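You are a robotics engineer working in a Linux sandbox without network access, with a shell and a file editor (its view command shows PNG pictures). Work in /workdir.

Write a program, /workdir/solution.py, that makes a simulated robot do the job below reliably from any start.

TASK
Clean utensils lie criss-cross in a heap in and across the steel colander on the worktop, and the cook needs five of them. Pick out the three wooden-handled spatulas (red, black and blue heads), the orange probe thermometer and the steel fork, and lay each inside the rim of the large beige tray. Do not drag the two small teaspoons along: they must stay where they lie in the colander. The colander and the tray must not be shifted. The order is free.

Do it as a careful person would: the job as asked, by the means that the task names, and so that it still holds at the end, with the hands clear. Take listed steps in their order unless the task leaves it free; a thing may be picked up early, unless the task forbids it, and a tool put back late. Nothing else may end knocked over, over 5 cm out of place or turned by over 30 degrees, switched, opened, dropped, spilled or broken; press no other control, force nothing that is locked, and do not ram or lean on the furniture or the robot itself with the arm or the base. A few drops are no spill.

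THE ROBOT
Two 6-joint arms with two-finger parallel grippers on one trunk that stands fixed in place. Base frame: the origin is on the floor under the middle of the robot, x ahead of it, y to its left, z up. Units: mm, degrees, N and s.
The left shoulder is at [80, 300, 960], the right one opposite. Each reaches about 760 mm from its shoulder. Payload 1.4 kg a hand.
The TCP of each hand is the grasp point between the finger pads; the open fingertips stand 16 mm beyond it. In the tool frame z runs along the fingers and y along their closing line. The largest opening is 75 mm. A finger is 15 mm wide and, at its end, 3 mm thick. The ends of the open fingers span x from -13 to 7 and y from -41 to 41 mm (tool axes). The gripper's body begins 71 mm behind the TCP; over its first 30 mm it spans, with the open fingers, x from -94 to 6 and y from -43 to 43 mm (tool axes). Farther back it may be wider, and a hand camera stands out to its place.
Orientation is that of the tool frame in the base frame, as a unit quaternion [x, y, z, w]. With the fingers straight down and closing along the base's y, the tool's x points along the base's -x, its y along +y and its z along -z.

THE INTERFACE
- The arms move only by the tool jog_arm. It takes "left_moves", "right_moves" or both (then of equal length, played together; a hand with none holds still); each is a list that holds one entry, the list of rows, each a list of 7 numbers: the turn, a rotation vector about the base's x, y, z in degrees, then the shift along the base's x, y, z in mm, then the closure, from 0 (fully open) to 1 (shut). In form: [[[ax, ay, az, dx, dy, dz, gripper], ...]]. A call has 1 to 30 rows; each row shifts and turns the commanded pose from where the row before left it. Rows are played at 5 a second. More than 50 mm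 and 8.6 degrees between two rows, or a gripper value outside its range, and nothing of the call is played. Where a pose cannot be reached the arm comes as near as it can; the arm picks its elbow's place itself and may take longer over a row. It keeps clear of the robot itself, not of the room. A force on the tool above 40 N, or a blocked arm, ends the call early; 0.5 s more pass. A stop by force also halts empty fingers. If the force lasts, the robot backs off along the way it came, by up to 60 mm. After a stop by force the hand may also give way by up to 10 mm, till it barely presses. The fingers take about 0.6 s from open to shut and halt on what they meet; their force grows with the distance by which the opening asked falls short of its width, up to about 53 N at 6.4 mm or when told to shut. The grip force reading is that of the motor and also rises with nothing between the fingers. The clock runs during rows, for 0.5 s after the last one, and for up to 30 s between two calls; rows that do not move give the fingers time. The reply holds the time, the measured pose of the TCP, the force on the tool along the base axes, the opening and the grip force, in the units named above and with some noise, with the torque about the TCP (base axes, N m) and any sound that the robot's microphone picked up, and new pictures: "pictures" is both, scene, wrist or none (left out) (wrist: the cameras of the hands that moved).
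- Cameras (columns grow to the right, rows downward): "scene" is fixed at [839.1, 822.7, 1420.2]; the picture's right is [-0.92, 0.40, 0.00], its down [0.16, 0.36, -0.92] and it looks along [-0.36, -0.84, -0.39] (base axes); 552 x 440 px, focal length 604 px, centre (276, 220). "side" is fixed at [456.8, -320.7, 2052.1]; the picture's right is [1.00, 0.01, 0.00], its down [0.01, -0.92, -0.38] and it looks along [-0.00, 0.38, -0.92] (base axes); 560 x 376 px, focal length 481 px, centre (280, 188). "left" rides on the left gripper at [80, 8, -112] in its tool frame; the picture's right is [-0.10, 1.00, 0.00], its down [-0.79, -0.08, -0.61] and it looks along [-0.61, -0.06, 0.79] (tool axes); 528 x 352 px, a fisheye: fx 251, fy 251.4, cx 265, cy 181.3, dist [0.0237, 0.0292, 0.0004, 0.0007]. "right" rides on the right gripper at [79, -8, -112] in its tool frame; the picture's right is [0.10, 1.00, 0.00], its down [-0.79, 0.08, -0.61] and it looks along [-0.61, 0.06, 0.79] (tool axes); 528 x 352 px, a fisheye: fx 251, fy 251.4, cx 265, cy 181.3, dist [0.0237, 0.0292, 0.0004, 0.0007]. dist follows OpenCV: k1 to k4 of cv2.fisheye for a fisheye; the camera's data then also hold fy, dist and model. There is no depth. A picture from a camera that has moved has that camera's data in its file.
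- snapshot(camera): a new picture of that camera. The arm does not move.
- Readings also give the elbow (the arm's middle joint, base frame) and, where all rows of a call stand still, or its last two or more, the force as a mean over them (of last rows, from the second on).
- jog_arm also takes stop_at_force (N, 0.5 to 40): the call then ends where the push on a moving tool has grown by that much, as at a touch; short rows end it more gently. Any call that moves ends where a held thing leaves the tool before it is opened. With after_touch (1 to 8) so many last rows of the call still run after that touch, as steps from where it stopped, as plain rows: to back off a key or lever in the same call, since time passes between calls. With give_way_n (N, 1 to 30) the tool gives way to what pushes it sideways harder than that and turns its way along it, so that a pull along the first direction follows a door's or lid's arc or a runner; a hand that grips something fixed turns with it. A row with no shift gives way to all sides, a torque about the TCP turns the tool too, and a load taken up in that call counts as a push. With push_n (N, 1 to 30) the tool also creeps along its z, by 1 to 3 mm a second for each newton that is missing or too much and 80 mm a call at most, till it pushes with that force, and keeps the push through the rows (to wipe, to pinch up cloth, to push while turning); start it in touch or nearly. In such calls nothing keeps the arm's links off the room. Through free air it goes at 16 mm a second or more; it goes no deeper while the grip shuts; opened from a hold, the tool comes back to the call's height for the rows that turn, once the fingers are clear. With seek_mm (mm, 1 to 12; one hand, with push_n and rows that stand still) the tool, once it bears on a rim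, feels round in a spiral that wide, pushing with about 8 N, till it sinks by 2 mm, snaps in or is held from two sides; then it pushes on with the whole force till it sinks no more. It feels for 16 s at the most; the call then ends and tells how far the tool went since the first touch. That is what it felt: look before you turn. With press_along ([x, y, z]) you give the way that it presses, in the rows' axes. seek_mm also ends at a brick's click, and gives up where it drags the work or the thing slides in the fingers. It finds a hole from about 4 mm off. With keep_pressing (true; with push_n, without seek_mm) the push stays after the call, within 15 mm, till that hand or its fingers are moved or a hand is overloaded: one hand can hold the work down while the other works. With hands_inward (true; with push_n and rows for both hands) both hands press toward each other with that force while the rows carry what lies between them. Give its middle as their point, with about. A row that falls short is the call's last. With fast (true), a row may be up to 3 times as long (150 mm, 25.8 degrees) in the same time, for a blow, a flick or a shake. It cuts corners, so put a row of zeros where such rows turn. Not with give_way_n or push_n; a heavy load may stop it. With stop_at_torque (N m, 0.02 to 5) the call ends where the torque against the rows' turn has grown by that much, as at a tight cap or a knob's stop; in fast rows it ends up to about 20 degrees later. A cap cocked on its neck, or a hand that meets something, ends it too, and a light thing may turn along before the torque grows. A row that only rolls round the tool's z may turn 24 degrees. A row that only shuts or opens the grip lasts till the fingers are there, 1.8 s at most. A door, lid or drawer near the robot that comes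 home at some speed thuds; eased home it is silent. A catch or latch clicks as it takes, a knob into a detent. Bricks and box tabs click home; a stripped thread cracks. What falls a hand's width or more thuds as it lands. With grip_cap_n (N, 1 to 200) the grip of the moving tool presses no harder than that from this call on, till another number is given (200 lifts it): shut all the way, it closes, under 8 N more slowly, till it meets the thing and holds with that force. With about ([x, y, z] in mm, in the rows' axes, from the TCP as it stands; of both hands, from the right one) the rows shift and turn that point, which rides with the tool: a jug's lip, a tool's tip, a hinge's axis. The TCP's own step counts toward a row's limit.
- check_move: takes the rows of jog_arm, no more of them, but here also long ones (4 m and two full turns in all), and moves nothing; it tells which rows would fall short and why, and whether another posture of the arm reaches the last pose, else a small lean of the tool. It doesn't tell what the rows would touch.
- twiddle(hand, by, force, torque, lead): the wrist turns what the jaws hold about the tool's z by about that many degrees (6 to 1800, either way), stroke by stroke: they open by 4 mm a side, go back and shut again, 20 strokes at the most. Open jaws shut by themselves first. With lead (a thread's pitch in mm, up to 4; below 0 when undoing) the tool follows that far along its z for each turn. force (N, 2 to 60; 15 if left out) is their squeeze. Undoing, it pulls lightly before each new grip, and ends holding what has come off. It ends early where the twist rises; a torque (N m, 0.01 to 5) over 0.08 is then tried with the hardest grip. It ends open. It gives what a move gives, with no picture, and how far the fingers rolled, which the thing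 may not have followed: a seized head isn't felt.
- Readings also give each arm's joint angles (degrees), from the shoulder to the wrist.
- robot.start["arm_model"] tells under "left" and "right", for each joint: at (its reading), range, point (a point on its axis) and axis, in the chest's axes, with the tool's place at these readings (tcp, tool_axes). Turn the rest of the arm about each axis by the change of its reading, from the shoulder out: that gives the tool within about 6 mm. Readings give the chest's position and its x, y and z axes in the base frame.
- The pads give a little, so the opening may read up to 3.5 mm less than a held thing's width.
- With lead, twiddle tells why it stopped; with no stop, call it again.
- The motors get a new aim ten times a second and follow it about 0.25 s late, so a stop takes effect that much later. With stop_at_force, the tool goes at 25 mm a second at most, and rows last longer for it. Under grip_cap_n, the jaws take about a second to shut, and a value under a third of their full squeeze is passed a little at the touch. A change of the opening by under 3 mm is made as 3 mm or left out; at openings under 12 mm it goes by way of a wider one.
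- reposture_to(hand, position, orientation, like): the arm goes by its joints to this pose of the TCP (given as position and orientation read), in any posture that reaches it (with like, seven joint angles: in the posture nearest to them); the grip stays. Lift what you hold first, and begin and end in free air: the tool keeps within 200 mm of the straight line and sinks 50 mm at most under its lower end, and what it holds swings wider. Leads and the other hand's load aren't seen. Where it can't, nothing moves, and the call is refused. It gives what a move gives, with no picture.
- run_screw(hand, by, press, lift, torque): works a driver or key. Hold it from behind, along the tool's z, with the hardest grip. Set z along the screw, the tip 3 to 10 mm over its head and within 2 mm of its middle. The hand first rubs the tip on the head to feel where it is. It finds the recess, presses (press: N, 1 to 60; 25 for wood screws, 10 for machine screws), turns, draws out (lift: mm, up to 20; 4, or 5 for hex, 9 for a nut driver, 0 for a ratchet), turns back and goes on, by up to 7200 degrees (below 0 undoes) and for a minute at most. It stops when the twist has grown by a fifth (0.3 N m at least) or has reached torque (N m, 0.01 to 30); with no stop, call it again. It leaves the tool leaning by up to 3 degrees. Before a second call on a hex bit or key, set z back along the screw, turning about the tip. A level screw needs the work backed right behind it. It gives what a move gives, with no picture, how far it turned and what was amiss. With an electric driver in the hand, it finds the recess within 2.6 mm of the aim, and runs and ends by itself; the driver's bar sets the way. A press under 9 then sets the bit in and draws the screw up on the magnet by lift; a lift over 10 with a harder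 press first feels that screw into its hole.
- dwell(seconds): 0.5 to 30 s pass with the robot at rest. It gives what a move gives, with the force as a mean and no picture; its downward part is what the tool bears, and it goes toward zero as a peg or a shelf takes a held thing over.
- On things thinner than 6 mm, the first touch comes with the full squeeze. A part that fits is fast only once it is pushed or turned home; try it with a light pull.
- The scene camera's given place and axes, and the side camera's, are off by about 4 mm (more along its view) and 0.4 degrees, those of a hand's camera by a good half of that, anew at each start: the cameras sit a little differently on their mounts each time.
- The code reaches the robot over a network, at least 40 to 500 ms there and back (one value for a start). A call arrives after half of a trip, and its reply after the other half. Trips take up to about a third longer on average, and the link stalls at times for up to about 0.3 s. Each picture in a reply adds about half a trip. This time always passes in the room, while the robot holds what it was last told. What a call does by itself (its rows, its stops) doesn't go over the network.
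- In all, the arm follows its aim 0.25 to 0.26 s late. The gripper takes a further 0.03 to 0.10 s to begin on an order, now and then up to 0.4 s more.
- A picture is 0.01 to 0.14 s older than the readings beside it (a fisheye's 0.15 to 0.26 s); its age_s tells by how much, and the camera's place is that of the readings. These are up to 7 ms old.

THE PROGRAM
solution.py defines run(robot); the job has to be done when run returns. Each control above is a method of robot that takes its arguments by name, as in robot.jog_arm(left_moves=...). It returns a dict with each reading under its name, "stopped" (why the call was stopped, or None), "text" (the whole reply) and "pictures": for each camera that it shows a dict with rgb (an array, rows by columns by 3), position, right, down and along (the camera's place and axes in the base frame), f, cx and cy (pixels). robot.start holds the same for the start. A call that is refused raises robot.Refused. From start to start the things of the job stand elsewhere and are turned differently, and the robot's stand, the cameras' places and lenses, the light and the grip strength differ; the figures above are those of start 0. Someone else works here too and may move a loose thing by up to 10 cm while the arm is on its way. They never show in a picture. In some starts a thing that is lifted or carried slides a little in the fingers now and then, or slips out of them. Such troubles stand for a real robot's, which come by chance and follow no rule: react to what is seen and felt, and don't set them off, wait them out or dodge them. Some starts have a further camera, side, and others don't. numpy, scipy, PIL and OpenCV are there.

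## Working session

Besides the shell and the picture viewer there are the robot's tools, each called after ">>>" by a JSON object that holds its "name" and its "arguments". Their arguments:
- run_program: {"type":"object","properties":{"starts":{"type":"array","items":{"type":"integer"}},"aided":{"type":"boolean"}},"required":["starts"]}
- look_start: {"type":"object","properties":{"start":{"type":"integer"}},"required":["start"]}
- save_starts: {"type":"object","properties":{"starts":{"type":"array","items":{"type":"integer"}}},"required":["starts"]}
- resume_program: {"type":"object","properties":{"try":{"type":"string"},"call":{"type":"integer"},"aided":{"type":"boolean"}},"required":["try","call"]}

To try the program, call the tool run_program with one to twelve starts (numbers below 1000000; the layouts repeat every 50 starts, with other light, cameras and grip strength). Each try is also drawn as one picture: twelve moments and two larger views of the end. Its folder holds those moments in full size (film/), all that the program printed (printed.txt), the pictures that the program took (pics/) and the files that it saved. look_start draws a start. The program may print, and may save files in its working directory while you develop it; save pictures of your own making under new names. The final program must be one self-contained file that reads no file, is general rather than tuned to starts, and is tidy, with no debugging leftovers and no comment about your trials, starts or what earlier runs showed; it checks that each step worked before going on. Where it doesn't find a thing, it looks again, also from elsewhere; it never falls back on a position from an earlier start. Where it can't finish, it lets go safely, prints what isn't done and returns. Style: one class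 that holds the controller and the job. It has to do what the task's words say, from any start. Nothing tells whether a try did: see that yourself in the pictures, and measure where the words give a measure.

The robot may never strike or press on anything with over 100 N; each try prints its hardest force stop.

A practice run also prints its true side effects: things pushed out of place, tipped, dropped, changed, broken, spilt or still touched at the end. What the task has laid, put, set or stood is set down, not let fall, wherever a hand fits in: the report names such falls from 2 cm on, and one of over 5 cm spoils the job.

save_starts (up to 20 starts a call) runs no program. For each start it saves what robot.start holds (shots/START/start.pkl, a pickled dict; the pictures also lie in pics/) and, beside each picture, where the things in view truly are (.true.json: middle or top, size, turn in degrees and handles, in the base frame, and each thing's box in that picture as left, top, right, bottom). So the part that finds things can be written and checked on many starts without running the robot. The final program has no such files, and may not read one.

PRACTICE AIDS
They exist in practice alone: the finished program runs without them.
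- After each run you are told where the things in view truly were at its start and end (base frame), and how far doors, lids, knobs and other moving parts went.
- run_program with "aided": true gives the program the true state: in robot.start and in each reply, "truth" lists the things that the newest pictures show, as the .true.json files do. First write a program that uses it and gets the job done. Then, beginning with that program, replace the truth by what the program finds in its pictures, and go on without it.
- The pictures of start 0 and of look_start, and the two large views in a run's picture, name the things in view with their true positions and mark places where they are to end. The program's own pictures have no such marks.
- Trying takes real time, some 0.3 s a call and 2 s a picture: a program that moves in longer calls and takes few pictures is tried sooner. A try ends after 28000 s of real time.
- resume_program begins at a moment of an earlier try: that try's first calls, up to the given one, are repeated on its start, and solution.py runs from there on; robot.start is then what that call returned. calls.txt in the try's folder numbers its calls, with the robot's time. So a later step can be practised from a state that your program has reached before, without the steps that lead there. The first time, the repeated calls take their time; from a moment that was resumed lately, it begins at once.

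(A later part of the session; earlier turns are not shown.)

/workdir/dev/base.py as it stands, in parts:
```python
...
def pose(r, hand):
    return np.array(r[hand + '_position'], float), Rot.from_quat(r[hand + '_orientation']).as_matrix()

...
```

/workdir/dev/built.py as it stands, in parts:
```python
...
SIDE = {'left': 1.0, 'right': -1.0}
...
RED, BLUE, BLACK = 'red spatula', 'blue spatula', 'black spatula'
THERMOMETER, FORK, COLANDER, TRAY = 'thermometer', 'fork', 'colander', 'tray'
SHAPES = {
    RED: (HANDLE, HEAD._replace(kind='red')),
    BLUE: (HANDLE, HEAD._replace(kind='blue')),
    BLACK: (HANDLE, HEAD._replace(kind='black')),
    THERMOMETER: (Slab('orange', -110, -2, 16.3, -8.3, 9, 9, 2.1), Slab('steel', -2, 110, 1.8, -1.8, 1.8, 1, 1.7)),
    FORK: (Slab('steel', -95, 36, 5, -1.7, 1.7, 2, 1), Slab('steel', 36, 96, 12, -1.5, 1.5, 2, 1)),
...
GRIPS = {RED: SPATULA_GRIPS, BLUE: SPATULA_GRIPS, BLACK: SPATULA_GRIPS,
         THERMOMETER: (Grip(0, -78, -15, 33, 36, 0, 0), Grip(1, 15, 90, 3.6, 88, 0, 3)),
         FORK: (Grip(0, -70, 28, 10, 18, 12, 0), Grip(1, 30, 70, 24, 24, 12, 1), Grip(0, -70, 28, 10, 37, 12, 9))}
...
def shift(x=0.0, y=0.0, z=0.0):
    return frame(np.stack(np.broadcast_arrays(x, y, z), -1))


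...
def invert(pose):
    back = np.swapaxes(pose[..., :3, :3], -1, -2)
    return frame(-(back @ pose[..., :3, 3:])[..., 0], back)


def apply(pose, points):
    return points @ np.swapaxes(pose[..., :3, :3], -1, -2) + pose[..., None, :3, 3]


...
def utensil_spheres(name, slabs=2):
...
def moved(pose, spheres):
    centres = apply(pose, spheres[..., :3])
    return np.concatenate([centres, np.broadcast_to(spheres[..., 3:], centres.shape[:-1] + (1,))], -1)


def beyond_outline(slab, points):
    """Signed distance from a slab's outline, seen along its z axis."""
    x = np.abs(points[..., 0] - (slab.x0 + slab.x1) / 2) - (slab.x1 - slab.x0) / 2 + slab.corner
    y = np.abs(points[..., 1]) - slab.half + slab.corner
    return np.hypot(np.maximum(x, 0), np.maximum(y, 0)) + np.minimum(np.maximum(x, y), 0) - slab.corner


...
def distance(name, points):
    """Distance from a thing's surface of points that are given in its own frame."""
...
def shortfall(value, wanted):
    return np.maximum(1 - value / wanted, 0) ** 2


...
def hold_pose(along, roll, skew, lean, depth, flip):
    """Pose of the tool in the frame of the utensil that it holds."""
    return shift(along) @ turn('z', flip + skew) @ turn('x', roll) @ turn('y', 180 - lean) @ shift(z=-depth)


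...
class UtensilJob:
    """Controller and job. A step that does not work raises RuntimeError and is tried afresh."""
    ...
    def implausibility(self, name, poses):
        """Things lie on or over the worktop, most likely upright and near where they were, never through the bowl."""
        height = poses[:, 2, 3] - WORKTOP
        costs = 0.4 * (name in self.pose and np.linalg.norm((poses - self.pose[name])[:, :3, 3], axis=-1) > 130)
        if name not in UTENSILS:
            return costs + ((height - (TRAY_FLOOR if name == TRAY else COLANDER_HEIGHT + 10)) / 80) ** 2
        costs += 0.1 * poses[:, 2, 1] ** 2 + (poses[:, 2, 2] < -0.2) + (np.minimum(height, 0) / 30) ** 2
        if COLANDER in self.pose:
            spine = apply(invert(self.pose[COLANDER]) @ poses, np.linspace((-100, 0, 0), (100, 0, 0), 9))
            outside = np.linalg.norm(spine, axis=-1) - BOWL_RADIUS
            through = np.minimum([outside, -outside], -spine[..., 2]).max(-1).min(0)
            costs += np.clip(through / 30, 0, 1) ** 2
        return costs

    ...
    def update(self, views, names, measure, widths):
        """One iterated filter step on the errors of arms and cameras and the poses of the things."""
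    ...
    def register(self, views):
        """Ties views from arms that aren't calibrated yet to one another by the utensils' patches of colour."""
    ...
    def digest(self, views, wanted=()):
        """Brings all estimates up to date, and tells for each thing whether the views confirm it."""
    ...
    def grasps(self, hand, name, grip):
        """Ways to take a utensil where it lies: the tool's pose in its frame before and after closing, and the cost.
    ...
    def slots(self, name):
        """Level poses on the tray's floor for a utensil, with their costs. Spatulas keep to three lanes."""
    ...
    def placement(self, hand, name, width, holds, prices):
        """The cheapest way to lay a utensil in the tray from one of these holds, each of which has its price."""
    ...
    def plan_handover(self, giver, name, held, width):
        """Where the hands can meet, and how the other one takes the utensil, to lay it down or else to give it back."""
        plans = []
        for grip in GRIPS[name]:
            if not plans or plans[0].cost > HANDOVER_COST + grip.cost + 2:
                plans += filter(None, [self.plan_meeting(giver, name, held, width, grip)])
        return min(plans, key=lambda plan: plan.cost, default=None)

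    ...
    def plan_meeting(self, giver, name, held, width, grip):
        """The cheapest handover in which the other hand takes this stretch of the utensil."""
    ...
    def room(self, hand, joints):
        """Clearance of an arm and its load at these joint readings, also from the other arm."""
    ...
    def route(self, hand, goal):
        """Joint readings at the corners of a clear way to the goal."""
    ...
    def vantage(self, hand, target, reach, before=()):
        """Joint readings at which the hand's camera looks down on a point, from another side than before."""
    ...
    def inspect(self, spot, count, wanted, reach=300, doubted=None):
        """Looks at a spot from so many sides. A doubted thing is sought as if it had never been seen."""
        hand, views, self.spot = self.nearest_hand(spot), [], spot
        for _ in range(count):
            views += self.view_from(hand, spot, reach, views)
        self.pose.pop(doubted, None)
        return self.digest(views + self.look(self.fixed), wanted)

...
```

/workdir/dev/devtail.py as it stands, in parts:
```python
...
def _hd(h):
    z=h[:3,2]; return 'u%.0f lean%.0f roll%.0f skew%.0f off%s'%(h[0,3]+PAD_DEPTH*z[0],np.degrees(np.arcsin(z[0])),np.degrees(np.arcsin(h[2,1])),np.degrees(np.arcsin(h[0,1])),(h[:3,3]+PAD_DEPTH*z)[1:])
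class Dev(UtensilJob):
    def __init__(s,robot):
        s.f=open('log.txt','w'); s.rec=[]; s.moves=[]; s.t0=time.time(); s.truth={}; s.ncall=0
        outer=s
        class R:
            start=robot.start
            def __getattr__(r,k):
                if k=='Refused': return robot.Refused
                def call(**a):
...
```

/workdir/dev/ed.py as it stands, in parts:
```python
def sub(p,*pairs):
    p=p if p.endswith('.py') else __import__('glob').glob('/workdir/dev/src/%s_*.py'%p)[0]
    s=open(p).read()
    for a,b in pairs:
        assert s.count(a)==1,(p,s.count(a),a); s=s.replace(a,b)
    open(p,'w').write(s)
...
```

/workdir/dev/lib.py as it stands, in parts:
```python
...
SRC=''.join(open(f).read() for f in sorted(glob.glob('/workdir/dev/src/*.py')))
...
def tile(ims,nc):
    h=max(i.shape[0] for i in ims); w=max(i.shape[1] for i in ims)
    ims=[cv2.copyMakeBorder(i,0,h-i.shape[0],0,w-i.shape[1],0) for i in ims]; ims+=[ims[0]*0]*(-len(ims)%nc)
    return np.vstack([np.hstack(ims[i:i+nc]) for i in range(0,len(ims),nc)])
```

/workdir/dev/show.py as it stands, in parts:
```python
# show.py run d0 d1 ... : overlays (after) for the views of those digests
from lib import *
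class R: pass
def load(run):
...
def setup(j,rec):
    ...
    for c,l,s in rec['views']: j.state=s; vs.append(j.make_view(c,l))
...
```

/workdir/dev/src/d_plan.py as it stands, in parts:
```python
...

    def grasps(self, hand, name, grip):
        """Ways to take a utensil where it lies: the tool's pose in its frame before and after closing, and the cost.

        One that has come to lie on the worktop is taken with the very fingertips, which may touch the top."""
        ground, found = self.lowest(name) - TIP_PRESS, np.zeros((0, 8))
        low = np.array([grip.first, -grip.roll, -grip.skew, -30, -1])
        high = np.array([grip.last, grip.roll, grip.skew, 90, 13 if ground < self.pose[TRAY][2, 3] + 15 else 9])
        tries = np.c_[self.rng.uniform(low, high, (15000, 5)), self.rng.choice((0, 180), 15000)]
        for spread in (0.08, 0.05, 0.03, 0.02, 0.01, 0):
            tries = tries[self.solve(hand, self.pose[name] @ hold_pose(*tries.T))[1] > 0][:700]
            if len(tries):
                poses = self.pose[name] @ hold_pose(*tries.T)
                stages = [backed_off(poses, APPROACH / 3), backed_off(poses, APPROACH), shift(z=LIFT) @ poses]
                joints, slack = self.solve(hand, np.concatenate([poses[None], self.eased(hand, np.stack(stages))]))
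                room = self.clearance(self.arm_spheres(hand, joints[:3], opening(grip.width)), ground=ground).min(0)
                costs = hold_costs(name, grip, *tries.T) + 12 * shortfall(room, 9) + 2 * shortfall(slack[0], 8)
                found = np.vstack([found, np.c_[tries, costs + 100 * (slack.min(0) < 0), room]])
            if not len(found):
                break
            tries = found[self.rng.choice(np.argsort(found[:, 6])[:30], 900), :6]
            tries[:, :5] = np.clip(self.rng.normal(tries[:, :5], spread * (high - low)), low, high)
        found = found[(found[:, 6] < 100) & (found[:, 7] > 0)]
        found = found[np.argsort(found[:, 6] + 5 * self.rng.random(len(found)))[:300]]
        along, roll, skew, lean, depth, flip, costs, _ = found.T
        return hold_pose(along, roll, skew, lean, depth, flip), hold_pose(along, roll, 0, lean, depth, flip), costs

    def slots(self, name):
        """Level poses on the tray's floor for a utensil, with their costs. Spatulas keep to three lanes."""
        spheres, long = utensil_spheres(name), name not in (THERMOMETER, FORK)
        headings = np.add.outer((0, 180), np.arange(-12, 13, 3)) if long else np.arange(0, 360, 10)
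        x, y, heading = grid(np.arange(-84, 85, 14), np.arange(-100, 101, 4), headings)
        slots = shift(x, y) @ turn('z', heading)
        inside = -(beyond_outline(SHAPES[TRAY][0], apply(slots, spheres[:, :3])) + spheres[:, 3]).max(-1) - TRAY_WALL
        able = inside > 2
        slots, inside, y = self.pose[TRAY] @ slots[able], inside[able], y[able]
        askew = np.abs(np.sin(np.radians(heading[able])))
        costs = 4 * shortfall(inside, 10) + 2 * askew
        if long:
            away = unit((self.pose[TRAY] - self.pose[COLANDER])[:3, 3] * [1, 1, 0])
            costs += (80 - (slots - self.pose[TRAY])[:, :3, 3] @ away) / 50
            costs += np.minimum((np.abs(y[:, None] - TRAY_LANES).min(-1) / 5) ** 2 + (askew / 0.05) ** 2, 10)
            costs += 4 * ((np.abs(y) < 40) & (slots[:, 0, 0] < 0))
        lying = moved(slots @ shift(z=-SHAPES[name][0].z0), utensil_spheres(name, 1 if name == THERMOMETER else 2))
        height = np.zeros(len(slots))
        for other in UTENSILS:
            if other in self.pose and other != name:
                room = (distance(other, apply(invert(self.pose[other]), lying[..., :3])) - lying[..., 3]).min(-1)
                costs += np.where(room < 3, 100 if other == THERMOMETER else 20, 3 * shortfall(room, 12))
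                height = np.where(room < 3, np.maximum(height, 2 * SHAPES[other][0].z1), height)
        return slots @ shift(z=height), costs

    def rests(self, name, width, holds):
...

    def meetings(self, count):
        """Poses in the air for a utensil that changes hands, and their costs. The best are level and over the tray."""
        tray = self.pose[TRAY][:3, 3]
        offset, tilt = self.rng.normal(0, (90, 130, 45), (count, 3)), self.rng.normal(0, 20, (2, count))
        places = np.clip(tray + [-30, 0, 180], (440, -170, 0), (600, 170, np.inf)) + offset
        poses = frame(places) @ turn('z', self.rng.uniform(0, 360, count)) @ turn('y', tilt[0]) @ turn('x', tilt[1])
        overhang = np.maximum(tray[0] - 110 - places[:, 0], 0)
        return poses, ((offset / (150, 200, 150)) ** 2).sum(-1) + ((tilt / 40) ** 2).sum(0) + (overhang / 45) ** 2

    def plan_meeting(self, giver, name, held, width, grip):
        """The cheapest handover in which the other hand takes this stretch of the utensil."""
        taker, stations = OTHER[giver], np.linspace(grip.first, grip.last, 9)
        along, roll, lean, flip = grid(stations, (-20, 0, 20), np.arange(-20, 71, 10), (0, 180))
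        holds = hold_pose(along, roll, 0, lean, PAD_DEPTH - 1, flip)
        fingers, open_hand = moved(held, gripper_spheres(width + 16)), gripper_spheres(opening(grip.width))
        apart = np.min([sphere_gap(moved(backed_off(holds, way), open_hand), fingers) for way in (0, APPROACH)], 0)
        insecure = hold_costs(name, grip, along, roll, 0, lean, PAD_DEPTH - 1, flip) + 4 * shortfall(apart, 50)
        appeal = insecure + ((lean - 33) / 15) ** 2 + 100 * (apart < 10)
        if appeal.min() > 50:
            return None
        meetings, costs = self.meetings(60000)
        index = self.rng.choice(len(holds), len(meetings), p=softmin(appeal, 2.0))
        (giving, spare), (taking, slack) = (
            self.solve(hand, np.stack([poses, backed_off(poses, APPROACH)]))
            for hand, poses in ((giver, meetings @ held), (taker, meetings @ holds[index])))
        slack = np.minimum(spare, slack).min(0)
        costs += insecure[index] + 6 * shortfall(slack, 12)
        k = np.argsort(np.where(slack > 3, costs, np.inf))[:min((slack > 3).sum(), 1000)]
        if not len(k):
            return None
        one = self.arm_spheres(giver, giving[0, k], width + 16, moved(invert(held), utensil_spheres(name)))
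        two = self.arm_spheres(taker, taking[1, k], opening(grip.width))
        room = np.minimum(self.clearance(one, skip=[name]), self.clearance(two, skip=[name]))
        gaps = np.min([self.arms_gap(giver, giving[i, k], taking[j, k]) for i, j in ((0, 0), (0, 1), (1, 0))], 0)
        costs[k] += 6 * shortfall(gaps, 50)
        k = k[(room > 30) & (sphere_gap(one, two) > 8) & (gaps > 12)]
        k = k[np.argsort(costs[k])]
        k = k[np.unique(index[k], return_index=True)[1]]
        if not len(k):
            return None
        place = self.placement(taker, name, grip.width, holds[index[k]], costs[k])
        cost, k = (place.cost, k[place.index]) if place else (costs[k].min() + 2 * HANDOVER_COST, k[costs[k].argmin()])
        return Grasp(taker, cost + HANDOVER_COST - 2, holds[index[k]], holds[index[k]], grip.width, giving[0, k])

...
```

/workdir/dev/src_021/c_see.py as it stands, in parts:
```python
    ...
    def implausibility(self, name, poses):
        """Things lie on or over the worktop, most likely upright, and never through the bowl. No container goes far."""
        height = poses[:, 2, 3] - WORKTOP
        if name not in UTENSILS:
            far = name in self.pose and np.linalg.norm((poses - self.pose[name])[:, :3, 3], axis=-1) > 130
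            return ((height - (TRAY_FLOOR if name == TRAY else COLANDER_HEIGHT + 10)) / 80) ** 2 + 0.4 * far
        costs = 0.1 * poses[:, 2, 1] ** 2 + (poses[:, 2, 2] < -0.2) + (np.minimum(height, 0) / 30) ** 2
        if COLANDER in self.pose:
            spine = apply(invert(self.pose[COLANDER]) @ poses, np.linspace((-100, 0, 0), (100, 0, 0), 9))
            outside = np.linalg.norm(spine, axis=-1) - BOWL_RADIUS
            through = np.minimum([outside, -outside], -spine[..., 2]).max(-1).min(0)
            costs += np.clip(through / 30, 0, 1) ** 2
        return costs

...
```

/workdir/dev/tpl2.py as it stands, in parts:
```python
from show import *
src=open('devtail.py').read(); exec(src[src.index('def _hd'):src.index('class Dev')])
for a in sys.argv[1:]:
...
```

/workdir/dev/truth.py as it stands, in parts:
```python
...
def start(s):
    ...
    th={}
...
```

```bash
cd /workdir/runs; for s in 325 315 333 335 314; do echo $s; grep -E 'TAKE|LAY|TROUBLE|SET' 025_start$s/log.txt | sed 's/off\[[^]]*\]//' | cut -c1-110; done
```

```text
325
[38 311] TAKE red spatula right w 18 cost 6.6 u-109 lean71 roll0 skew0  
[67 452] LAY cost 3.0 piv 24 h7 [  0. -80.   0.] -0
[90 586] TAKE black spatula left w 18 cost 14.4 u-47 lean-40 roll21 skew-0  
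[119 732] TAKE black spatula right w 18 cost 14.8 u-131 lean50 roll0 skew0  [-115.   -0.  180.]
[150 915] LAY cost 3.2 piv 8 h8 [0. 0. 0.] -0
[175 1076] TAKE blue spatula right w 18 cost 22.1 u-89 lean78 roll-0 skew0  
[204 1195] TAKE blue spatula left w 18 cost 19.4 u23 lean-20 roll20 skew-0  [-43. 198. 211.]
[233 1349] TAKE blue spatula right w 18 cost 31.0 u-109 lean40 roll0 skew0  [-121.   64.  182.]
[263 1517] LAY cost 20.4 piv 0 h9 [  0. -80.  10.] -0
[289 1666] TAKE thermometer right w 33 cost 2.7 u-77 lean56 roll-0 skew0  
[317 1795] LAY cost 2.7 piv 16 h6 [-14.  76.   0.] -0
[349 1987] TAKE fork left w 10 cost 8.6 u15 lean-58 roll2 skew1  
[378 2141] TAKE fork right w 10 cost 9.1 u-69 lean40 roll0 skew0  [-127.  124.  171.]
[410 2304] LAY cost 0.2 piv 0 h12 [-28. -24.  -0.] -0
315
[36 280] TAKE red spatula right w 18 cost 5.8 u-89 lean71 roll-1 skew0  
[70 440] LAY cost 3.3 piv 32 h11 [  0. -80.   0.] 0
[93 572] TAKE black spatula left w 60 cost 12.0 u94 lean-38 roll1 skew-0  
[120 695] TAKE black spatula right w 18 cost 11.1 u-43 lean40 roll0 skew0  [-96. 188. 229.]
[150 854] LAY cost 3.6 piv 8 h8 [0. 0. 0.] 0
[174 1013] TAKE blue spatula right w 18 cost 10.5 u-85 lean79 roll0 skew0  
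[204 1126] LAY cost 6.6 piv 32 h6 [ 0. 80.  0.] 0
[232 1326] TAKE thermometer right w 33 cost 2.6 u-64 lean54 roll-0 skew0  
[259 1435] LAY cost 2.2 piv 8 h9 [-28.  40.   0.] 0
[344 1931] TAKE fork left w 24 cost 16.8 u40 lean-64 roll17 skew2  
[375 2077] TAKE fork right w 10 cost 8.4 u-33 lean40 roll0 skew0  [-91. 118. 150.]
[409 2241] LAY cost 1.2 piv 0 h12 [-42. -40.   0.] 0
333
[37 319] TAKE red spatula right w 18 cost 7.0 u-86 lean78 roll0 skew0  
[66 467] LAY cost 3.4 piv 32 h9 [  0. -80.   0.] -0
[90 612] TAKE black spatula left w 18 cost 11.3 u44 lean-15 roll35 skew-0  
[121 773] TAKE black spatula right w 18 cost 11.4 u-109 lean40 roll0 skew0  [-99.  97. 147.]
[154 958] LAY cost 1.7 piv 0 h8 [0. 0. 0.] -0
[176 1102] TAKE blue spatula right w 18 cost 11.6 u-107 lean80 roll1 skew0  
[207 1229] LAY cost 7.0 piv 32 h10 [ 0. 76.  0.] -0
[235 1399] TAKE thermometer left w 3.6 cost 20.6 u44 lean21 roll-45 skew0  
[263 1545] TAKE thermometer right w 33 cost 18.3 u-30 lean30 roll20 skew0  [-94. 104. 168.]
[296 1703] LAY cost 1.5 piv 0 h11 [-28. -40.   0.] -0
[324 1866] TAKE fork left w 24 cost 10.6 u39 lean-55 roll0 skew1  
[353 2025] TAKE fork right w 10 cost 9.6 u-69 lean40 roll0 skew0  [-104.   38.  192.]
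[384 2181] LAY cost 0.9 piv 0 h12 [-42.  40.   0.] -0
335
[36 315] TAKE red spatula right w 18 cost 7.0 u-92 lean76 roll-0 skew0  
[65 476] LAY cost 3.4 piv 32 h10 [ -0. -80.   0.] 0
[88 629] TAKE black spatula left w 18 cost 11.1 u44 lean-16 roll34 skew-0  
[116 776] TAKE black spatula right w 18 cost 11.5 u-132 lean30 roll0 skew0  [-126.  140.  170.]
[145 957] LAY cost 1.6 piv 0 h9 [0. 0. 0.] 0
[167 1116] TAKE blue spatula right w 18 cost 11.3 u-121 lean79 roll0 skew0  
[196 1249] LAY cost 6.7 piv 32 h9 [ 0. 80.  0.] 0
[224 1464] TAKE thermometer right w 33 cost 3.2 u-71 lean59 roll1 skew0  
[253 1581] LAY cost 2.2 piv 16 h7 [ -0. -36.   0.] 0
[282 1749] TAKE fork left w 24 cost 10.0 u41 lean-62 roll0 skew-0  
[313 1928] TAKE fork right w 10 cost 9.1 u-33 lean40 roll0 skew0  [-71. -26. 121.]
[348 2141] LAY cost 0.7 piv 0 h12 [-42.  48.   0.] 0
314
[35 315] TAKE red spatula right w 18 cost 7.0 u-89 lean77 roll-0 skew0  
[68 463] LAY cost 3.4 piv 32 h8 [  0. -80.   0.] 0
[92 599] TAKE black spatula left w 18 cost 11.4 u44 lean-19 roll36 skew-0  
[122 725] TAKE black spatula right w 18 cost 11.0 u-109 lean40 roll0 skew0  [-116.   13.  148.]
[154 893] LAY cost 2.1 piv 0 h11 [0. 0. 0.] 0
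[176 1035] TAKE blue spatula right w 18 cost 11.6 u-110 lean80 roll-1 skew0  
[211 1166] LAY cost 7.0 piv 32 h8 [ 0. 76.  0.] 0
[238 1356] TAKE thermometer right w 33 cost 3.3 u-66 lean62 roll-0 skew0  
[267 1476] LAY cost 2.5 piv 16 h9 [ 14. -40.  -0.] -0
[299 1648] TAKE fork left w 24 cost 11.2 u40 lean-66 roll8 skew1  
[328 1780] TAKE fork right w 10 cost 10.8 u-33 lean40 roll0 skew0  [-120.   86.  258.]
[359 1916] LAY cost 0.6 piv 0 h10 [-42.  40.   0.] -0
```

```bash
free -m; cat /sys/fs/cgroup/memory.max /sys/fs/cgroup/memory.peak /sys/fs/cgroup/memory.events 2>&1 | head -12; nproc; cd /workdir/runs; sed -E 's/(col)[0-9.-]+\/[0-9.]+ //g; s/off\[[^]]*\]//' 025_start325/log.txt | sed -n '/TAKE black spatula right/,/TAKE blue/p' | cut -c1-170;  echo; sed -E 's/(col|red|bla)[0-9.-]+\/[0-9.]+ //g; s/off\[[^]]*\]//' 025_start343/log.txt | sed -n '45,137p' | grep -vE 'gap (left|right) [1-9]' | cut -c1-150
```

```text
               total        used        free      shared  buff/cache   available
Mem:            3984         352        3549          13         317        3632
Swap:              0           0           0
cat: /sys/fs/cgroup/memory.max: No such file or directory
cat: /sys/fs/cgroup/memory.peak: No such file or directory
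cat: /sys/fs/cgroup/memory.events: No such file or directory
2
[119 732] TAKE black spatula right w 18 cost 14.8 u-131 lean50 roll0 skew0  [-115.   -0.  180.]
[120 739]   gap right 38 -> 37.4 0.0
[126 773] D13 rss  tra0.81/2.4 red0.84/2.3 blu0.71/2.0 bla0.75/1.7 the0.70/1.3  | u-48 lean-40 roll14 skew0 
[132 799] D14 rss  tra0.83/2.5 red0.85/2.5 blu0.71/2.0 bla0.72/1.4 the0.71/1.3  | u-48 lean-40 roll14 skew0 
[135 813]   settle 3 [ 0.3 -0.9 -1.2] [-0.   0.1  0. ] F [-0.9, -1.7, 0.8]
[136 819]   gap right 0 -> 17.2 57.4
[137 824]   gap left 35.7 -> 35.9 0.0
[145 883] D15 rss  tra0.83/2.5 red0.85/2.5 blu0.70/2.3 pre bla0.74/2.1 the0.67/1.7  | u-131 lean50 roll0 skew-0 
[150 915] D16 rss  tra0.80/2.7 red0.85/3.0 blu0.73/2.3 pre bla0.82/2.1 the0.70/1.3  | u-132 lean50 roll0 skew-0 
[150 915] LAY cost 3.2 piv 8 h8 [0. 0. 0.] -0
[152 928]   settle 2 [-0.3 -0.6  0. ] [ 0.2  0.  -0.1] F [3.8, 1.6, 0.6]
[154 938]   gap right 0 -> 17.9 9.6
[157 956]   settle 2 [-0.4  1.1 -0.7] [ 0.1 -0.   0. ] F [0.0, 0.3, 1.0]
[158 961]   gap right 25.2 -> 25.0 0.0
[161 987]   gap right 75.0 -> 74.9 0.1
[166 999] D17 rss  tra0.82/2.5 red0.86/2.6 blu0.76/3.0 bla0.26/2.8>NEW0.87(29) the0.72/1.8  
[169 1034]   gap left 75.0 -> 74.9 0.0
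[174 1048] D18 lss  tra0.82/1.9 red0.83/2.0 blu0.78/2.7 bla0.81/2.0 the0.80/2.2  
[175 1076] TAKE blue spatula right w 18 cost 22.1 u-89 lean78 roll-0 skew0  

[179 1075] D19 lss  tra0.69/0.9 blu0.84/2.2 the0.56/1.7  
[179 1088] TAKE blue spatula left w 18 cost 13.8 u1 lean-5 roll-39 skew0  
[186 1127] D20 lss  tra0.73/1.2 blu0.77/2.4 the0.43/2.3  
[192 1146] D21 lss  tra0.73/1.2 blu0.79/2.0 the0.05/2.0!!  
[201 1174]   settle 9 [-0.1 -0.5 -2.2] [-0.1  0.2  0. ] F [1.9, -0.8, 2.2]
[202 1179]   gap left 0 -> 19.4 52.1
[207 1205] D22 lss  tra0.74/1.2 pre blu0.82/1.5 the0.07/2.0!!  | u1 lean-7 roll-38 skew0 
[213 1248] D23 lss  tra0.74/1.9 pre blu0.70/1.6 the-0.02/1.8!!  | u1 lean-7 roll-39 skew-0 
[213 1248] TAKE blue spatula right w 18 cost 14.5 u-109 lean30 roll20 skew0  [-137.   80.  182.]
[220 1289] D24 rss  tra0.76/2.0 blu0.66/1.8 the-0.02/1.8!!  | u2 lean-7 roll-39 skew-0 
[226 1313] D25 rss  tra0.77/2.0 blu0.63/1.8 the-0.02/1.8!!  | u2 lean-7 roll-39 skew-0 
[231 1338]   settle 5 [-0.4 -0.7  0.6] [-0.1 -0.1  0.1] F [-3.0, -0.6, -2.9]
[232 1344]   gap right 0 -> 19.4 51.9
[239 1390] D26 rss  tra0.78/2.2 pre blu0.69/2.0 the-0.02/1.8!!  | u-109 lean30 roll20 skew0 
[244 1416] D27 rss  tra0.73/1.8 pre blu0.77/1.4 the-0.02/1.8!!  | u-109 lean30 roll21 skew-0 
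[244 1417] LAY cost 4.3 piv 0 h12 [ 0. 76.  0.] -0
[246 1428]   settle 2 [-0.9 -0.4 -0.8] [-0.3  0.1  0.1] F [1.4, 1.0, 0.4]
[248 1435]   settle 2 [ 0.4 -0.8 -2.4] [ 0.2 -0.1 -0.1] F [-2.7, -1.1, 0.6]
[258 1482] D28 rss  tra0.74/1.7 blu0.84/1.7 the-0.02/1.6!!  
[270 1547] D29 llss  tra0.67/2.5 blu0.77/2.5 the>NEW0.80()  
[270 1551] TAKE thermometer left w 3.6 cost 46.0 u49 lean25 roll-31 skew0  
[278 1609] D30 lss  tra0.79/1.0 blu0.74/1.1 the0.70/2.1  
[284 1630] D31 lss  tra0.78/0.9 blu0.74/1.1 the0.68/2.0  
[291 1656]   settle 7 [ 0.1  0.9 -1.5] [0.  0.1 0.1] F [1.3, -0.1, -1.7]
[292 1661]   gap left 0 -> 3.1 52.3
[297 1682] D32 lss  tra0.78/0.9 blu0.75/1.1 pre the0.70/2.2  | u50 lean25 roll-30 skew-0 
[304 1743] D33 lss  tra0.75/1.7 blu0.77/1.2 pre the0.73/1.9  | u51 lean25 roll-31 skew-0 
[304 1743] TAKE thermometer right w 3.6 cost 51.7 u89 lean-60 roll-20 skew-0  [-214.  243.  190.]
[312 1797] D34 rss  tra0.75/1.3 blu0.75/1.1 the0.75/2.0  | u51 lean25 roll-31 skew-0 
[318 1819] D35 rss  tra0.76/1.4 blu0.75/1.1 the0.77/1.7  | u51 lean25 roll-30 skew-0 
[321 1833]   settle 3 [ 0.3  0.1 -0.8] [0.2 0.2 0.1] F [-3.3, -2.0, -1.3]
[322 1838]   gap right 0 -> 3.1 51.7
[329 1885] D36 rss  tra0.75/1.4 blu0.75/1.1 pre the0.77/2.1  | u90 lean-60 roll-21 skew-0 
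[334 1918] D37 rss  tra0.75/1.4 blu0.78/1.2 pre the0.71/2.3  | u90 lean-60 roll-24 skew-0 
[334 1918] TAKE thermometer left w 3.6 cost 22.4 u25 lean40 roll20 skew0  [-124.  137.  206.]
[341 1968] D38 lss  tra0.77/1.6 blu0.78/1.2 the0.77/2.2  | u90 lean-60 roll-25 skew0 
[347 1994] D39 lss  tra0.76/1.6 blu0.78/1.2 the0.78/2.0  | u91 lean-60 roll-24 skew0 
[351 2014]   settle 4 [-0.9  0.9 -0.1] [ 0.2  0.2 -0.2] F [-3.0, 0.5, -0.6]
[352 2019]   gap left 0 -> 3.1 52.1
[359 2061] D40 lss  tra0.77/1.6 blu0.77/1.1 pre the0.81/1.8  | u26 lean40 roll20 skew-0 
[359 2061] SET ASIDE
[373 2167] D41 rss  tra0.78/1.7 blu0.83/1.7 the0.70/1.5  
[389 2271] D42 lllss  tra0.71/2.1 blu0.77/1.8 the0.62/1.1 for>NEW0.73()  
[389 2275] TAKE fork left w 24 cost 10.1 u47 lean-64 roll1 skew0  
[396 2311] D43 lss  tra0.78/1.5 blu0.78/1.1 the0.63/1.0 for0.41/1.0  
[402 2329] D44 lss  tra0.76/1.5 blu0.77/1.1 the0.60/0.8 for0.20/0.7!!  
[408 2349]   settle 6 [-0.8 -0.3 -0.7] [-0.1  0.2 -0.2] F [0.5, 0.5, 1.4]
[409 2355]   gap left 0 -> 23.1 51.7
[414 2381] D45 lss  tra0.69/1.5 blu0.72/1.1 the0.55/0.8 pre for0.37/0.9  | u48 lean-64 roll-3 skew0 
[419 2420] D46 lss  tra0.77/1.8 blu0.74/1.0 the0.58/1.0 pre for0.26/1.1  | u46 lean-64 roll-5 skew0 
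[419 2420] TAKE fork right w 10 cost 11.6 u-45 lean30 roll0 skew0  [-155.   48.  261.]
[426 2458] D47 rss  tra0.79/1.9 blu0.80/1.5 the0.71/1.5 for0.36/1.0  | u46 lean-64 roll-5 skew0 
[432 2477] D48 rss  tra0.79/1.9 blu0.80/1.5 the0.70/1.5 for0.32/0.7  | u45 lean-64 roll-5 skew0 
[436 2490]   settle 4 [-0.2  0.4 -0.1] [-0.   0.3  0.1] F [-2.7, 0.6, -3.2]
[437 2495]   gap right 0 -> 9.2 51.8
[444 2534] D49 rss  tra0.78/1.8 blu0.80/1.5 the0.69/1.6 pre for0.54/1.1  | u-44 lean30 roll-1 skew-0 
[449 2569] D50 rss  tra0.73/1.9 blu0.76/1.2 the0.84/0.9 pre for0.82/0.5  | u-42 lean30 roll-1 skew-0 
[449 2569] LAY cost 1.8 piv 0 h13 [-42.  36.   0.] -0
[454 2601]   settle 5 [ -6.6  -3.7 -10.6] [-0.8  2.4 -0.2] F [-0.8, 0.6, 8.6]
[460 2640]   JOG right stopped in row 3 (right hand): the arm was blocked (hand on something outside); the commanded pose is now the measured one [3.1
[460 2640]   settle 6 [-17.4 -10.4  -9.5] [-3.1  4.6  0.1] F [3.1, 0.8, 1.2]
[460 2640] TROUBLE fork the right arm was stopped: stopped in row 3 (right hand): the arm was blocked (hand on something outside); the commanded pose 
[461 2644]   gap right 0 -> 9.0 51.7
[466 2672] D51 rss  tra0.48/1.9>NEW0.70(13) blu0.61/1.1 bla0.06/1.2!! the0.32/1.0 pre for0.70/0.5  | u-40 lean26 roll-0 skew1 
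[467 2683] LAY cost 3.4 piv -8 h12 [-42.  40.   0.] -0
[469 2692]   settle 2 [-0.2 -0.3  0.5] [-0.1 -0.   0.1] F [3.8, 1.8, 0.8]
[471 2699]   gap right 0 -> 9.7 11.1
[474 2714]   settle 2 [0.  1.  1.3] [-0.   0.1  0. ] F [6.7, 1.4, 1.3]
[484 2757] D52 rss  tra0.71/1.8 blu0.78/1.7 the0.72/1.4 for0.30/1.2  
[492 2799] D53 rrss  tra0.75/2.5 blu0.81/2.8 the0.62/1.9 for0.25/1.7!!  
[505 2864] D54 rrrss  tra0.76/2.6 blu0.81/3.1 the0.66/2.6 for0.23/2.0!!  
[522 2979] D55 lllss  tra0.67/2.1 blu0.74/1.7 the0.52/0.7 for!!  
[537 3062] D56 rrrss  tra0.74/2.8 blu0.81/3.2 the0.61/2.6 for!!  
```

```bash
dmesg 2>/dev/null | grep -iE 'oom|killed' | tail -3; cd /workdir/dev; ls -la /workdir/runs/025_start343/log.pkl; python show.py 025_start343 19:0 20:0 21:0 29:0 41:0 50:0
```

```text
-rw-r--r-- 1 agent agent 494623800 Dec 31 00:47 /workdir/runs/025_start343/log.pkl
```

View /workdir/dev/v.png

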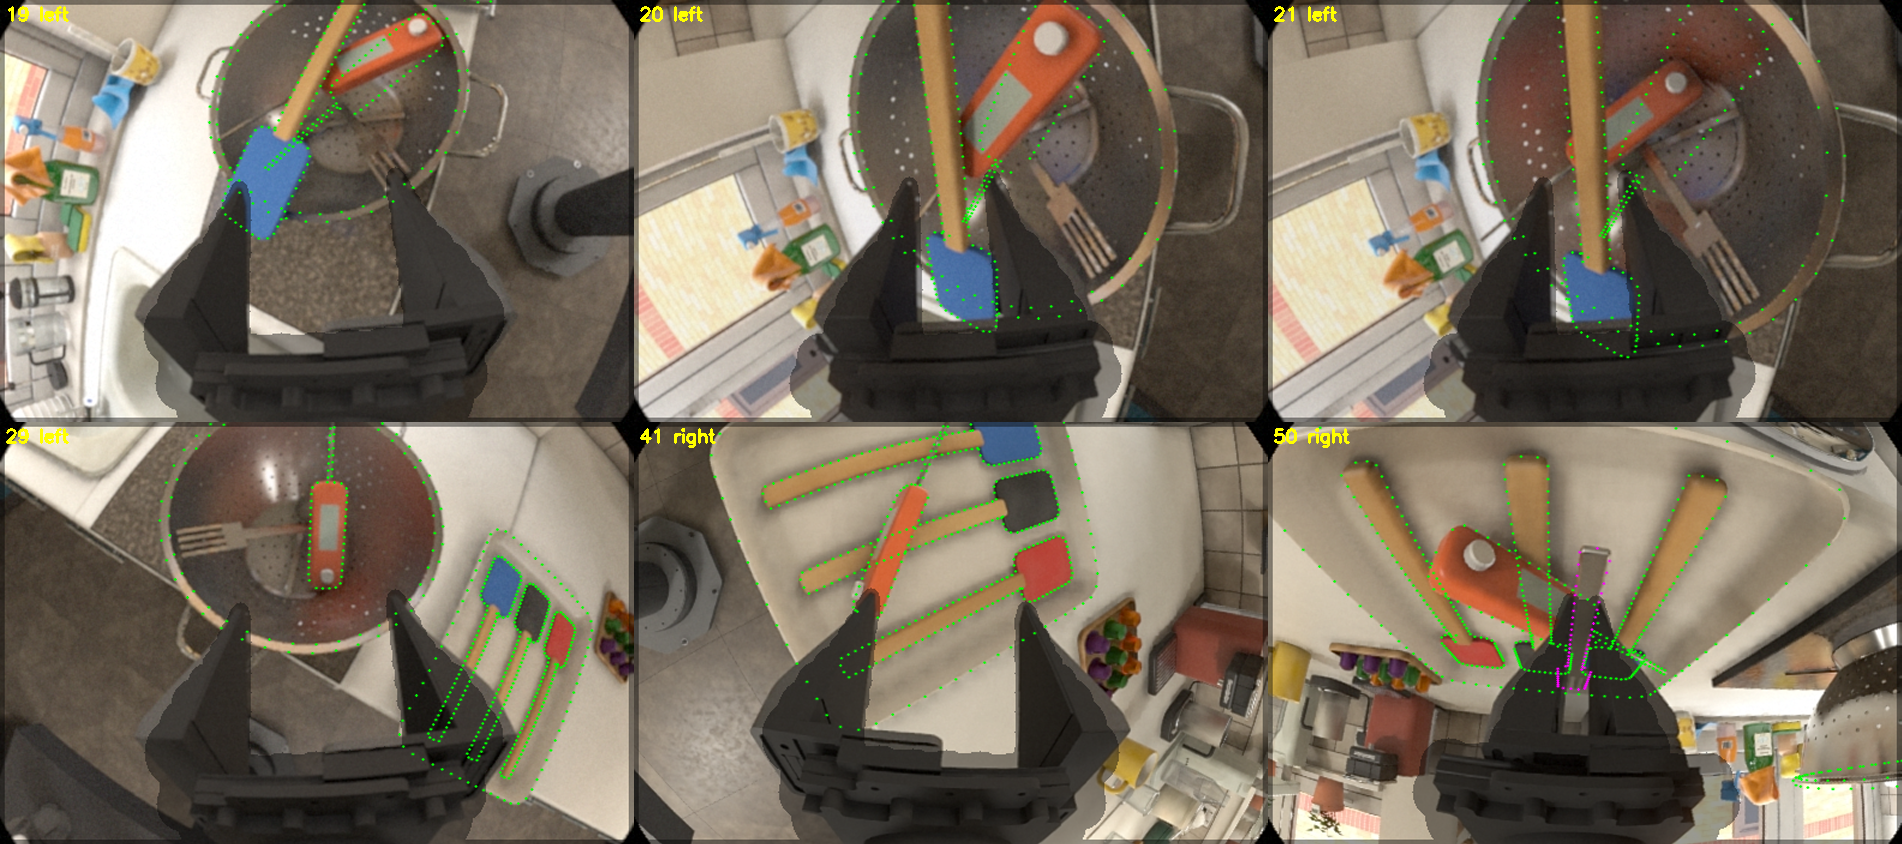

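```bash
cd /workdir/runs; for r in 025_start343 025_start333 019_start311 025_start335; do echo -n "$r: "; sed -n '1,/TAKE thermometer/p' $r/log.txt | awk '/TAKE/{printf "[T %s %s %s %s %s] ",$4,$6,$8,$11,$12} /LAY/{printf "[L] "} / gap .* 0 ->/{printf "[shut] "} / D[0-9]+ /{for(i=1;i<=NF;i++) if($i~/^the/){sub(/^the/,"",$i); sub(/\/.*/,"",$i); printf "%s:%s ",$3,$i}}'; echo; done; cd ../dev; cat > tmem.py <<'EOF'
from show import *
import tracemalloc,resource
j,recs=load('025_start321'); print('rss after load',resource.getrusage(0).ru_maxrss//1000)
tracemalloc.start()
def m(n,f):
    tracemalloc.reset_peak(); b=tracemalloc.get_traced_memory()[0]; t=time.time(); r=f(); print(n,(tracemalloc.get_traced_memory()[1]-b)//10**6,'MB %.1fs'%(time.time()-t),flush=True); return r
rec=recs[0]; vs=m('views',lambda:setup(j,rec)); m('register',lambda:j.register(vs)); vs=setup(j,rec); m('digest0',lambda:j.digest(vs,rec['wanted']))
rec=recs[2]; setup(j,rec); vars(j).update(rec['post'])
for n in (RED,BLACK,THERMOMETER):
    if n not in j.pose: continue
    m('slots',lambda:j.slots(n)); e,h,c=m('grasps',lambda:j.grasps('left',n,GRIPS[n][0]))
    if len(c): m('placement',lambda:j.placement('right',n,18,h,c)); m('handover',lambda:j.plan_handover('left',n,h[0],18))
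q=m('vantage',lambda:j.vantage('right',j.pose[TRAY][:3,3],280)); m('route',lambda:j.route('right',q)); m('room',lambda:j.room('right',np.tile(q,(60,31,1))))
rec=recs[-1]; setup(j,rec); vars(j).update(rec['post']); m('slots fork',lambda:j.slots(FORK))
j.held=SimpleNamespace(hand='left',name=FORK,hold=hold_pose(0,0,0,20,5,0),width=10); m('refuge',j.refuge)
EOF
python tmem.py
```

```text
025_start343: D2:>NEW0.80() [T red right 18 u-110 lean79] D3:0.68 D4:0.62 [shut] D5:0.58 D6:0.68 [L] [shut] D7:0.69 D8:0.62 [T black left 60 u92 lean-38] D9:0.71 D10:0.68 [shut] D11:0.65 D12:0.55 [T black right 18 u-65 lean10] D13:0.53 D14:0.56 [shut] D15:0.45 D16:0.55 D17:0.55 [L] [shut] D18:0.53 D19:0.56 [T blue left 18 u1 lean-5] D20:0.43 D21:0.05 [shut] D22:0.07 D23:-0.02 [T blue right 18 u-109 lean30] D24:-0.02 D25:-0.02 [shut] D26:-0.02 D27:-0.02 [L] D28:-0.02 D29:>NEW0.80() [T thermometer w cost lean25 roll-31] 
025_start333: D2:>NEW0.99() [T red right 18 u-86 lean78] D3:0.82 D4:0.78 [shut] D5:0.81 D6:0.85 [L] [shut] D7:0.84 D8:0.88 [T black left 18 u44 lean-15] D9:0.83 D10:0.75 [shut] D11:0.85 D12:0.84 [T black right 18 u-109 lean40] D13:0.84 D14:0.86 [shut] D15:0.82 D16:0.85 [L] D17:0.77 D18:0.91 [T blue right 18 u-107 lean80] D19:0.85 D20:0.79 [shut] D21:-0.02 D22:0.03 [L] [shut] D23:0.03 D24:>NEW0.80() [T thermometer w cost lean21 roll-45] 
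019_start311: D2:>NEW1.02() [T red right 18 u-128 lean86] D3:0.50 D4:0.41 [shut] D5:0.57 D6:0.55 [L] [shut] D7:0.51 D8:0.93 [T black left 60 u98 lean-53] D9:0.72 D10:0.93 [shut] D11:0.74 D12:0.79 [L] [shut] D13:0.80 D14:0.92 [T blue left 18 u28 lean15] D15:0.99 D16:1.06 [shut] D17:0.04 D18:-0.00 [T blue right 18 u-110 lean20] D19:-0.00 D20:-0.00 [shut] D21:0.00 D22:-0.01 [L] D23:-0.00 D24:>NEW0.52() [T thermometer w cost lean-38 roll6] 
025_start335: D2:>NEW0.82() [T red right 18 u-92 lean76] D3:0.86 D4:0.83 [shut] D5:0.81 D6:0.77 [L] [shut] D7:0.78 D8:0.92 [T black left 18 u44 lean-16] D9:0.79 D10:0.79 [shut] D11:0.75 D12:0.79 [T black right 18 u-132 lean30] D13:0.66 D14:0.71 [shut] D15:0.84 D16:0.81 [L] D17:0.76 D18:0.87 [T blue right 18 u-121 lean79] D19:0.73 D20:0.70 [shut] D21:0.70 D22:0.73 [L] [shut] D23:0.75 D24:>NEW0.90() [T thermometer w cost lean59 roll1] 
rss after load 175
views 74 MB 0.7s
register 52 MB 0.5s
digest0 194 MB 6.9s
slots 39 MB 0.0s
grasps 32 MB 0.4s
placement 172 MB 0.3s
handover 134 MB 0.8s
slots 39 MB 0.0s
grasps 32 MB 0.4s
placement 176 MB 0.3s
handover 167 MB 0.7s
slots 41 MB 0.0s
grasps 32 MB 0.4s
vantage 46 MB 0.2s
route 2 MB 0.0s
room 126 MB 0.1s
slots fork 49 MB 0.1s
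refuge 70 MB 0.7s
```

```bash
cd /workdir/dev; python - <<'EOF'
import pickle
st,rec=pickle.load(open('/workdir/runs/025_start343/log.pkl','rb')); pickle.dump((st,rec[:80]),open('/workdir/runs/025_start343/log.pkl','wb'))
EOF
cat > tho.py <<'EOF'
from show import *
src=open('devtail.py').read(); exec(src[src.index('def _hd'):src.index('class Dev')])
for a in sys.argv[1:]:
    run,ks=a.split(':'); j,recs=load(run)
    for k in map(int,ks.split(',')):
        rec=recs[k]; setup(j,rec); vars(j).update(rec['post']); h=j.held; P=j.pose[j.target]
        print(run,k,'axes x',P[:3,0],'z',P[:3,2],'pos',(P-j.pose[COLANDER])[:3,3])
        if not h:
            for hand in SIDE:
                for g in GRIPS[j.target]:
                    e,H,c=j.grasps(hand,j.target,g); print('  ',hand,g.width,len(c) and (round(c.min(),1),_hd(e[c.argmin()])))
            continue
        p=j.placement(h.hand,h.name,h.width,h.hold[None],np.zeros(1)); print('  ',h.hand,_hd(h.hold),h.hold[:3,:3].round(2).tolist(),'place',p and p.cost)
        for g in GRIPS[h.name]:
            w=j.plan_meeting(h.hand,h.name,h.hold,h.width,g); print('   grip',g.width,w and (round(w.cost,1),_hd(w.entry)))
        sl,c=j.slots(h.name); print('   slots',(c<10).sum(),c.min())
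EOF
timeout 500 python tho.py 025_start343:29,32,36,40 025_start333:24,27
```

```text
025_start343 29 axes x [0.72 0.47 0.52] z [-0.4  -0.33  0.85] pos [ 52.95   3.45 -36.93]
   left 33 0
   left 3.6 (np.float64(4.4), 'u48 lean23 roll-32 skew0 off[-0.47 -0.75]')
   right 33 0
   right 3.6 0
025_start343 32 axes x [0.72 0.46 0.52] z [-0.41 -0.32  0.85] pos [ 51.37   2.31 -11.64]
   left u50 lean25 roll-30 skew-0 off[1.19 1.78] [[-0.91, -0.0, 0.43], [-0.22, 0.86, -0.46], [-0.37, -0.51, -0.78]] place None
   grip 33 None
   grip 3.6 None
   slots 122 0.0
025_start343 36 axes x [-0.35 -0.94  0.03] z [-0.82  0.32  0.48] pos [-174.58 -105.61   48.8 ]
   right u90 lean-60 roll-21 skew-0 off[-0.21 -0.26] [[0.5, -0.0, -0.87], [0.31, -0.93, 0.18], [-0.81, -0.36, -0.47]] place 26.510617880167587
   grip 33 (np.float64(20.7), 'u-69 lean50 roll0 skew0 off[ 0.   -0.64]')
   grip 3.6 (np.float64(24.0), 'u25 lean40 roll20 skew0 off[ 0.26 -0.72]')
   slots 119 0.0
025_start343 40 axes x [-0.   -1.    0.09] z [-0.51  0.08  0.86] pos [ -83.98 -211.08   65.14]
   left u26 lean40 roll20 skew-0 off[ 0.59 -0.81] [[-0.77, -0.0, 0.64], [0.22, 0.94, 0.27], [-0.6, 0.35, -0.72]] place None
   grip 33 None
   grip 3.6 (np.float64(37.3), 'u89 lean-60 roll0 skew-0 off[ 0.  -0.5]')
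   slots 118 0.0
025_start333 24 axes x [0.73 0.46 0.5 ] z [-0.16 -0.59  0.79] pos [ 42.14  12.08 -36.61]
   left 33 0
   left 3.6 (np.float64(4.5), 'u43 lean21 roll-45 skew0 off[-1.02 -1.02]')
   right 33 0
   right 3.6 0
025_start333 27 axes x [0.73 0.46 0.5 ] z [-0.17 -0.59  0.79] pos [ 42.37  12.13 -14.6 ]
   left u44 lean21 roll-45 skew-0 off[-0.86 -0.21] [[-0.93, -0.0, 0.36], [-0.26, 0.71, -0.65], [-0.25, -0.7, -0.66]] place None
   grip 33 (np.float64(18.8), 'u-30 lean30 roll20 skew0 off[ 0.3  -0.81]')
   grip 3.6 None
   slots 112 0.0
```

```bash
cd /workdir/dev; cp -r src src_025; cat > p4.py <<'EOF'
from ed import *
# far jumps
sub('c',("""        costs = 0.4 * (name in self.pose and np.linalg.norm((poses - self.pose[name])[:, :3, 3], axis=-1) > 130)
""","""        far = name in self.pose and np.linalg.norm((poses - self.pose[name])[:, :3, 3], axis=-1) > 130
        costs = far * (0.4 if self.target in (None, name) else 10.0)
"""))
# nothing is laid under another thing
sub('d',("""                room = (distance(other, apply(invert(self.pose[other]), lying[..., :3])) - lying[..., 3]).min(-1)
                costs += np.where(room < 3, 100 if other == THERMOMETER else 20, 3 * shortfall(room, 12))
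                height = np.where(room < 3, np.maximum(height, 2 * SHAPES[other][0].z1), height)
        return slots @ shift(z=height), costs
""","""                room = (self.footprint_distance(other, lying[..., :3]) - lying[..., 3]).min(-1)
                costs += np.where(room < 3, 100 if other == THERMOMETER else 20, 3 * shortfall(room, 12))
                top = (self.pose[other] - self.pose[TRAY])[2, 3] + SHAPES[other][0].z1
                height = np.where(room < 3, np.maximum(height, max(top, 2 * SHAPES[other][0].z1)), height)
        return slots @ shift(z=height), costs
"""),
("""            if other in self.pose and other != name:
                room = (self.foot""","""            if other != name and other in self.pose and self.by_tray(other):
                room = (self.foot"""),
("    def grasps(self, hand, name, grip):",'''    def by_tray(self, name):
        """Whether some of a utensil is over the tray."""
        spheres = moved(invert(self.pose[TRAY]) @ self.pose[name], utensil_spheres(name))
        return beyond_outline(SHAPES[TRAY][0], spheres).min() < 0 and spheres[:, 2].min() < 60

    def footprint_distance(self, name, points):
        """Distance of points from a utensil, as seen from above."""
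        rise = np.linspace(0, max(self.pose[name][2, 3] - self.pose[TRAY][2, 3], 0) + 10, 6)
        return np.min([distance(name, apply(invert(self.pose[name]), points + [0, 0, z])) for z in rise], 0)

    def grasps(self, hand, name, grip):'''))
EOF
sed -n '/def slots/,/return slots/p' src/d_plan.py | head -3; cat > tho2.py <<'EOF'
import re,sys
from lib import SRC
import show, built, numpy as np
from show import *
src=open('devtail.py').read(); exec(src[src.index('def _hd'):src.index('class Dev')])
import inspect,textwrap
def variant(j,tilt,rolls,leans,top):
    s=textwrap.dedent(inspect.getsource(UtensilJob.meetings)).replace('self.rng.normal(0, 20, (2, count))',tilt)
    t=textwrap.dedent(inspect.getsource(UtensilJob.plan_meeting)).replace('(-20, 0, 20)',rolls).replace('np.arange(-20, 71, 10)',leans).replace('1000)]',top+')]').replace("    if not len(k):\n        return None\n    one","    print('reach',(slack>3).sum(),end=' ')\n    if not len(k):\n        return None\n    one").replace("    k = k[np.argsort(costs[k])]","    print('free',len(k),end=' '); k = k[np.argsort(costs[k])]")
    g=dict(vars(built)); exec(s+t,g); j.meetings=g['meetings'].__get__(j); j.plan_meeting=g['plan_meeting'].__get__(j)
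for a in sys.argv[1:]:
    run,ks=a.split(':'); j,recs=load(run)
    for k in map(int,ks.split(',')):
        rec=recs[k]; setup(j,rec); vars(j).update(rec['post']); h=j.held; print(run,k,h.hand,_hd(h.hold))
        for v in (('self.rng.normal(0, 20, (2, count))','(-20, 0, 20)','np.arange(-20, 71, 10)','1000'),('self.rng.normal(0, 45, (2, count))','(-20, 0, 20)','np.arange(-20, 71, 10)','1000'),('self.rng.normal(0, 45, (2, count))','(-30,-15,0,15,30)','np.arange(-30, 91, 10)','3000')):
            variant(j,*v)
            for g in GRIPS[h.name][:2]:
                w=j.plan_meeting(h.hand,h.name,h.hold,h.width,g); print('| grip',g.width,w and (round(w.cost,1),_hd(w.entry)[:22]),end=' || ')
            print()
EOF
timeout 550 python tho2.py 025_start343:32,36,40 025_start333:27 020_start340:37 | sed 's/np.float64//g'
```

```text
    def slots(self, name):
        """Level poses on the tray's floor for a utensil, with their costs. Spatulas keep to three lanes."""
        spheres, long = utensil_spheres(name), name not in (THERMOMETER, FORK)
025_start343 32 left u50 lean25 roll-30 skew-0 off[1.19 1.78]
| grip 33 None || reach 0 | grip 3.6 None || 
| grip 33 None || reach 42 free 7 | grip 3.6 ((44.6), 'u89 lean-50 roll-20 sk') || 
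reach 655 free 6 | grip 33 ((26.6), 'u-77 lean90 roll0 skew') || reach 140 free 14 | grip 3.6 ((44.4), 'u89 lean-50 roll-30 sk') || 
025_start343 36 right u90 lean-60 roll-21 skew-0 off[-0.21 -0.26]
reach 100 free 42 | grip 33 ((18.7), 'u-77 lean40 roll0 skew') || reach 107 free 36 | grip 3.6 ((23.6), 'u25 lean40 roll20 skew') || 
reach 240 free 80 | grip 33 ((19.4), 'u-69 lean50 roll0 skew') || reach 243 free 61 | grip 3.6 ((23.4), 'u25 lean40 roll20 skew') || 
reach 259 free 79 | grip 33 ((20.8), 'u-70 lean30 roll0 skew') || reach 254 free 66 | grip 3.6 ((23.5), 'u16 lean30 roll30 skew') || 
025_start343 40 left u26 lean40 roll20 skew-0 off[ 0.59 -0.81]
| grip 33 None || reach 177 free 49 | grip 3.6 ((37.7), 'u89 lean-50 roll0 skew') || 
| grip 33 None || reach 362 free 96 | grip 3.6 ((37.6), 'u89 lean-60 roll0 skew') || 
| grip 33 None || reach 297 free 69 | grip 3.6 ((37.4), 'u89 lean-50 roll15 ske') || 
025_start333 27 left u44 lean21 roll-45 skew-0 off[-0.86 -0.21]
reach 155 free 32 | grip 33 ((18.2), 'u-30 lean30 roll20 ske') || reach 7 free 0 | grip 3.6 None || 
reach 283 free 39 | grip 33 ((19.1), 'u-14 lean40 roll20 ske') || reach 110 free 11 | grip 3.6 ((34.6), 'u90 lean10 roll20 skew') || 
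reach 451 free 158 | grip 33 ((18.1), 'u-77 lean80 roll0 skew') || reach 188 free 26 | grip 3.6 ((33.3), 'u81 lean10 roll30 skew') || 
020_start340 37 left u-59 lean-29 roll-22 skew0 off[-0.14 -0.79]
| grip 10 None || | grip 24 None || 
| grip 10 None || | grip 24 None || 
| grip 10 None || | grip 24 None || 
```

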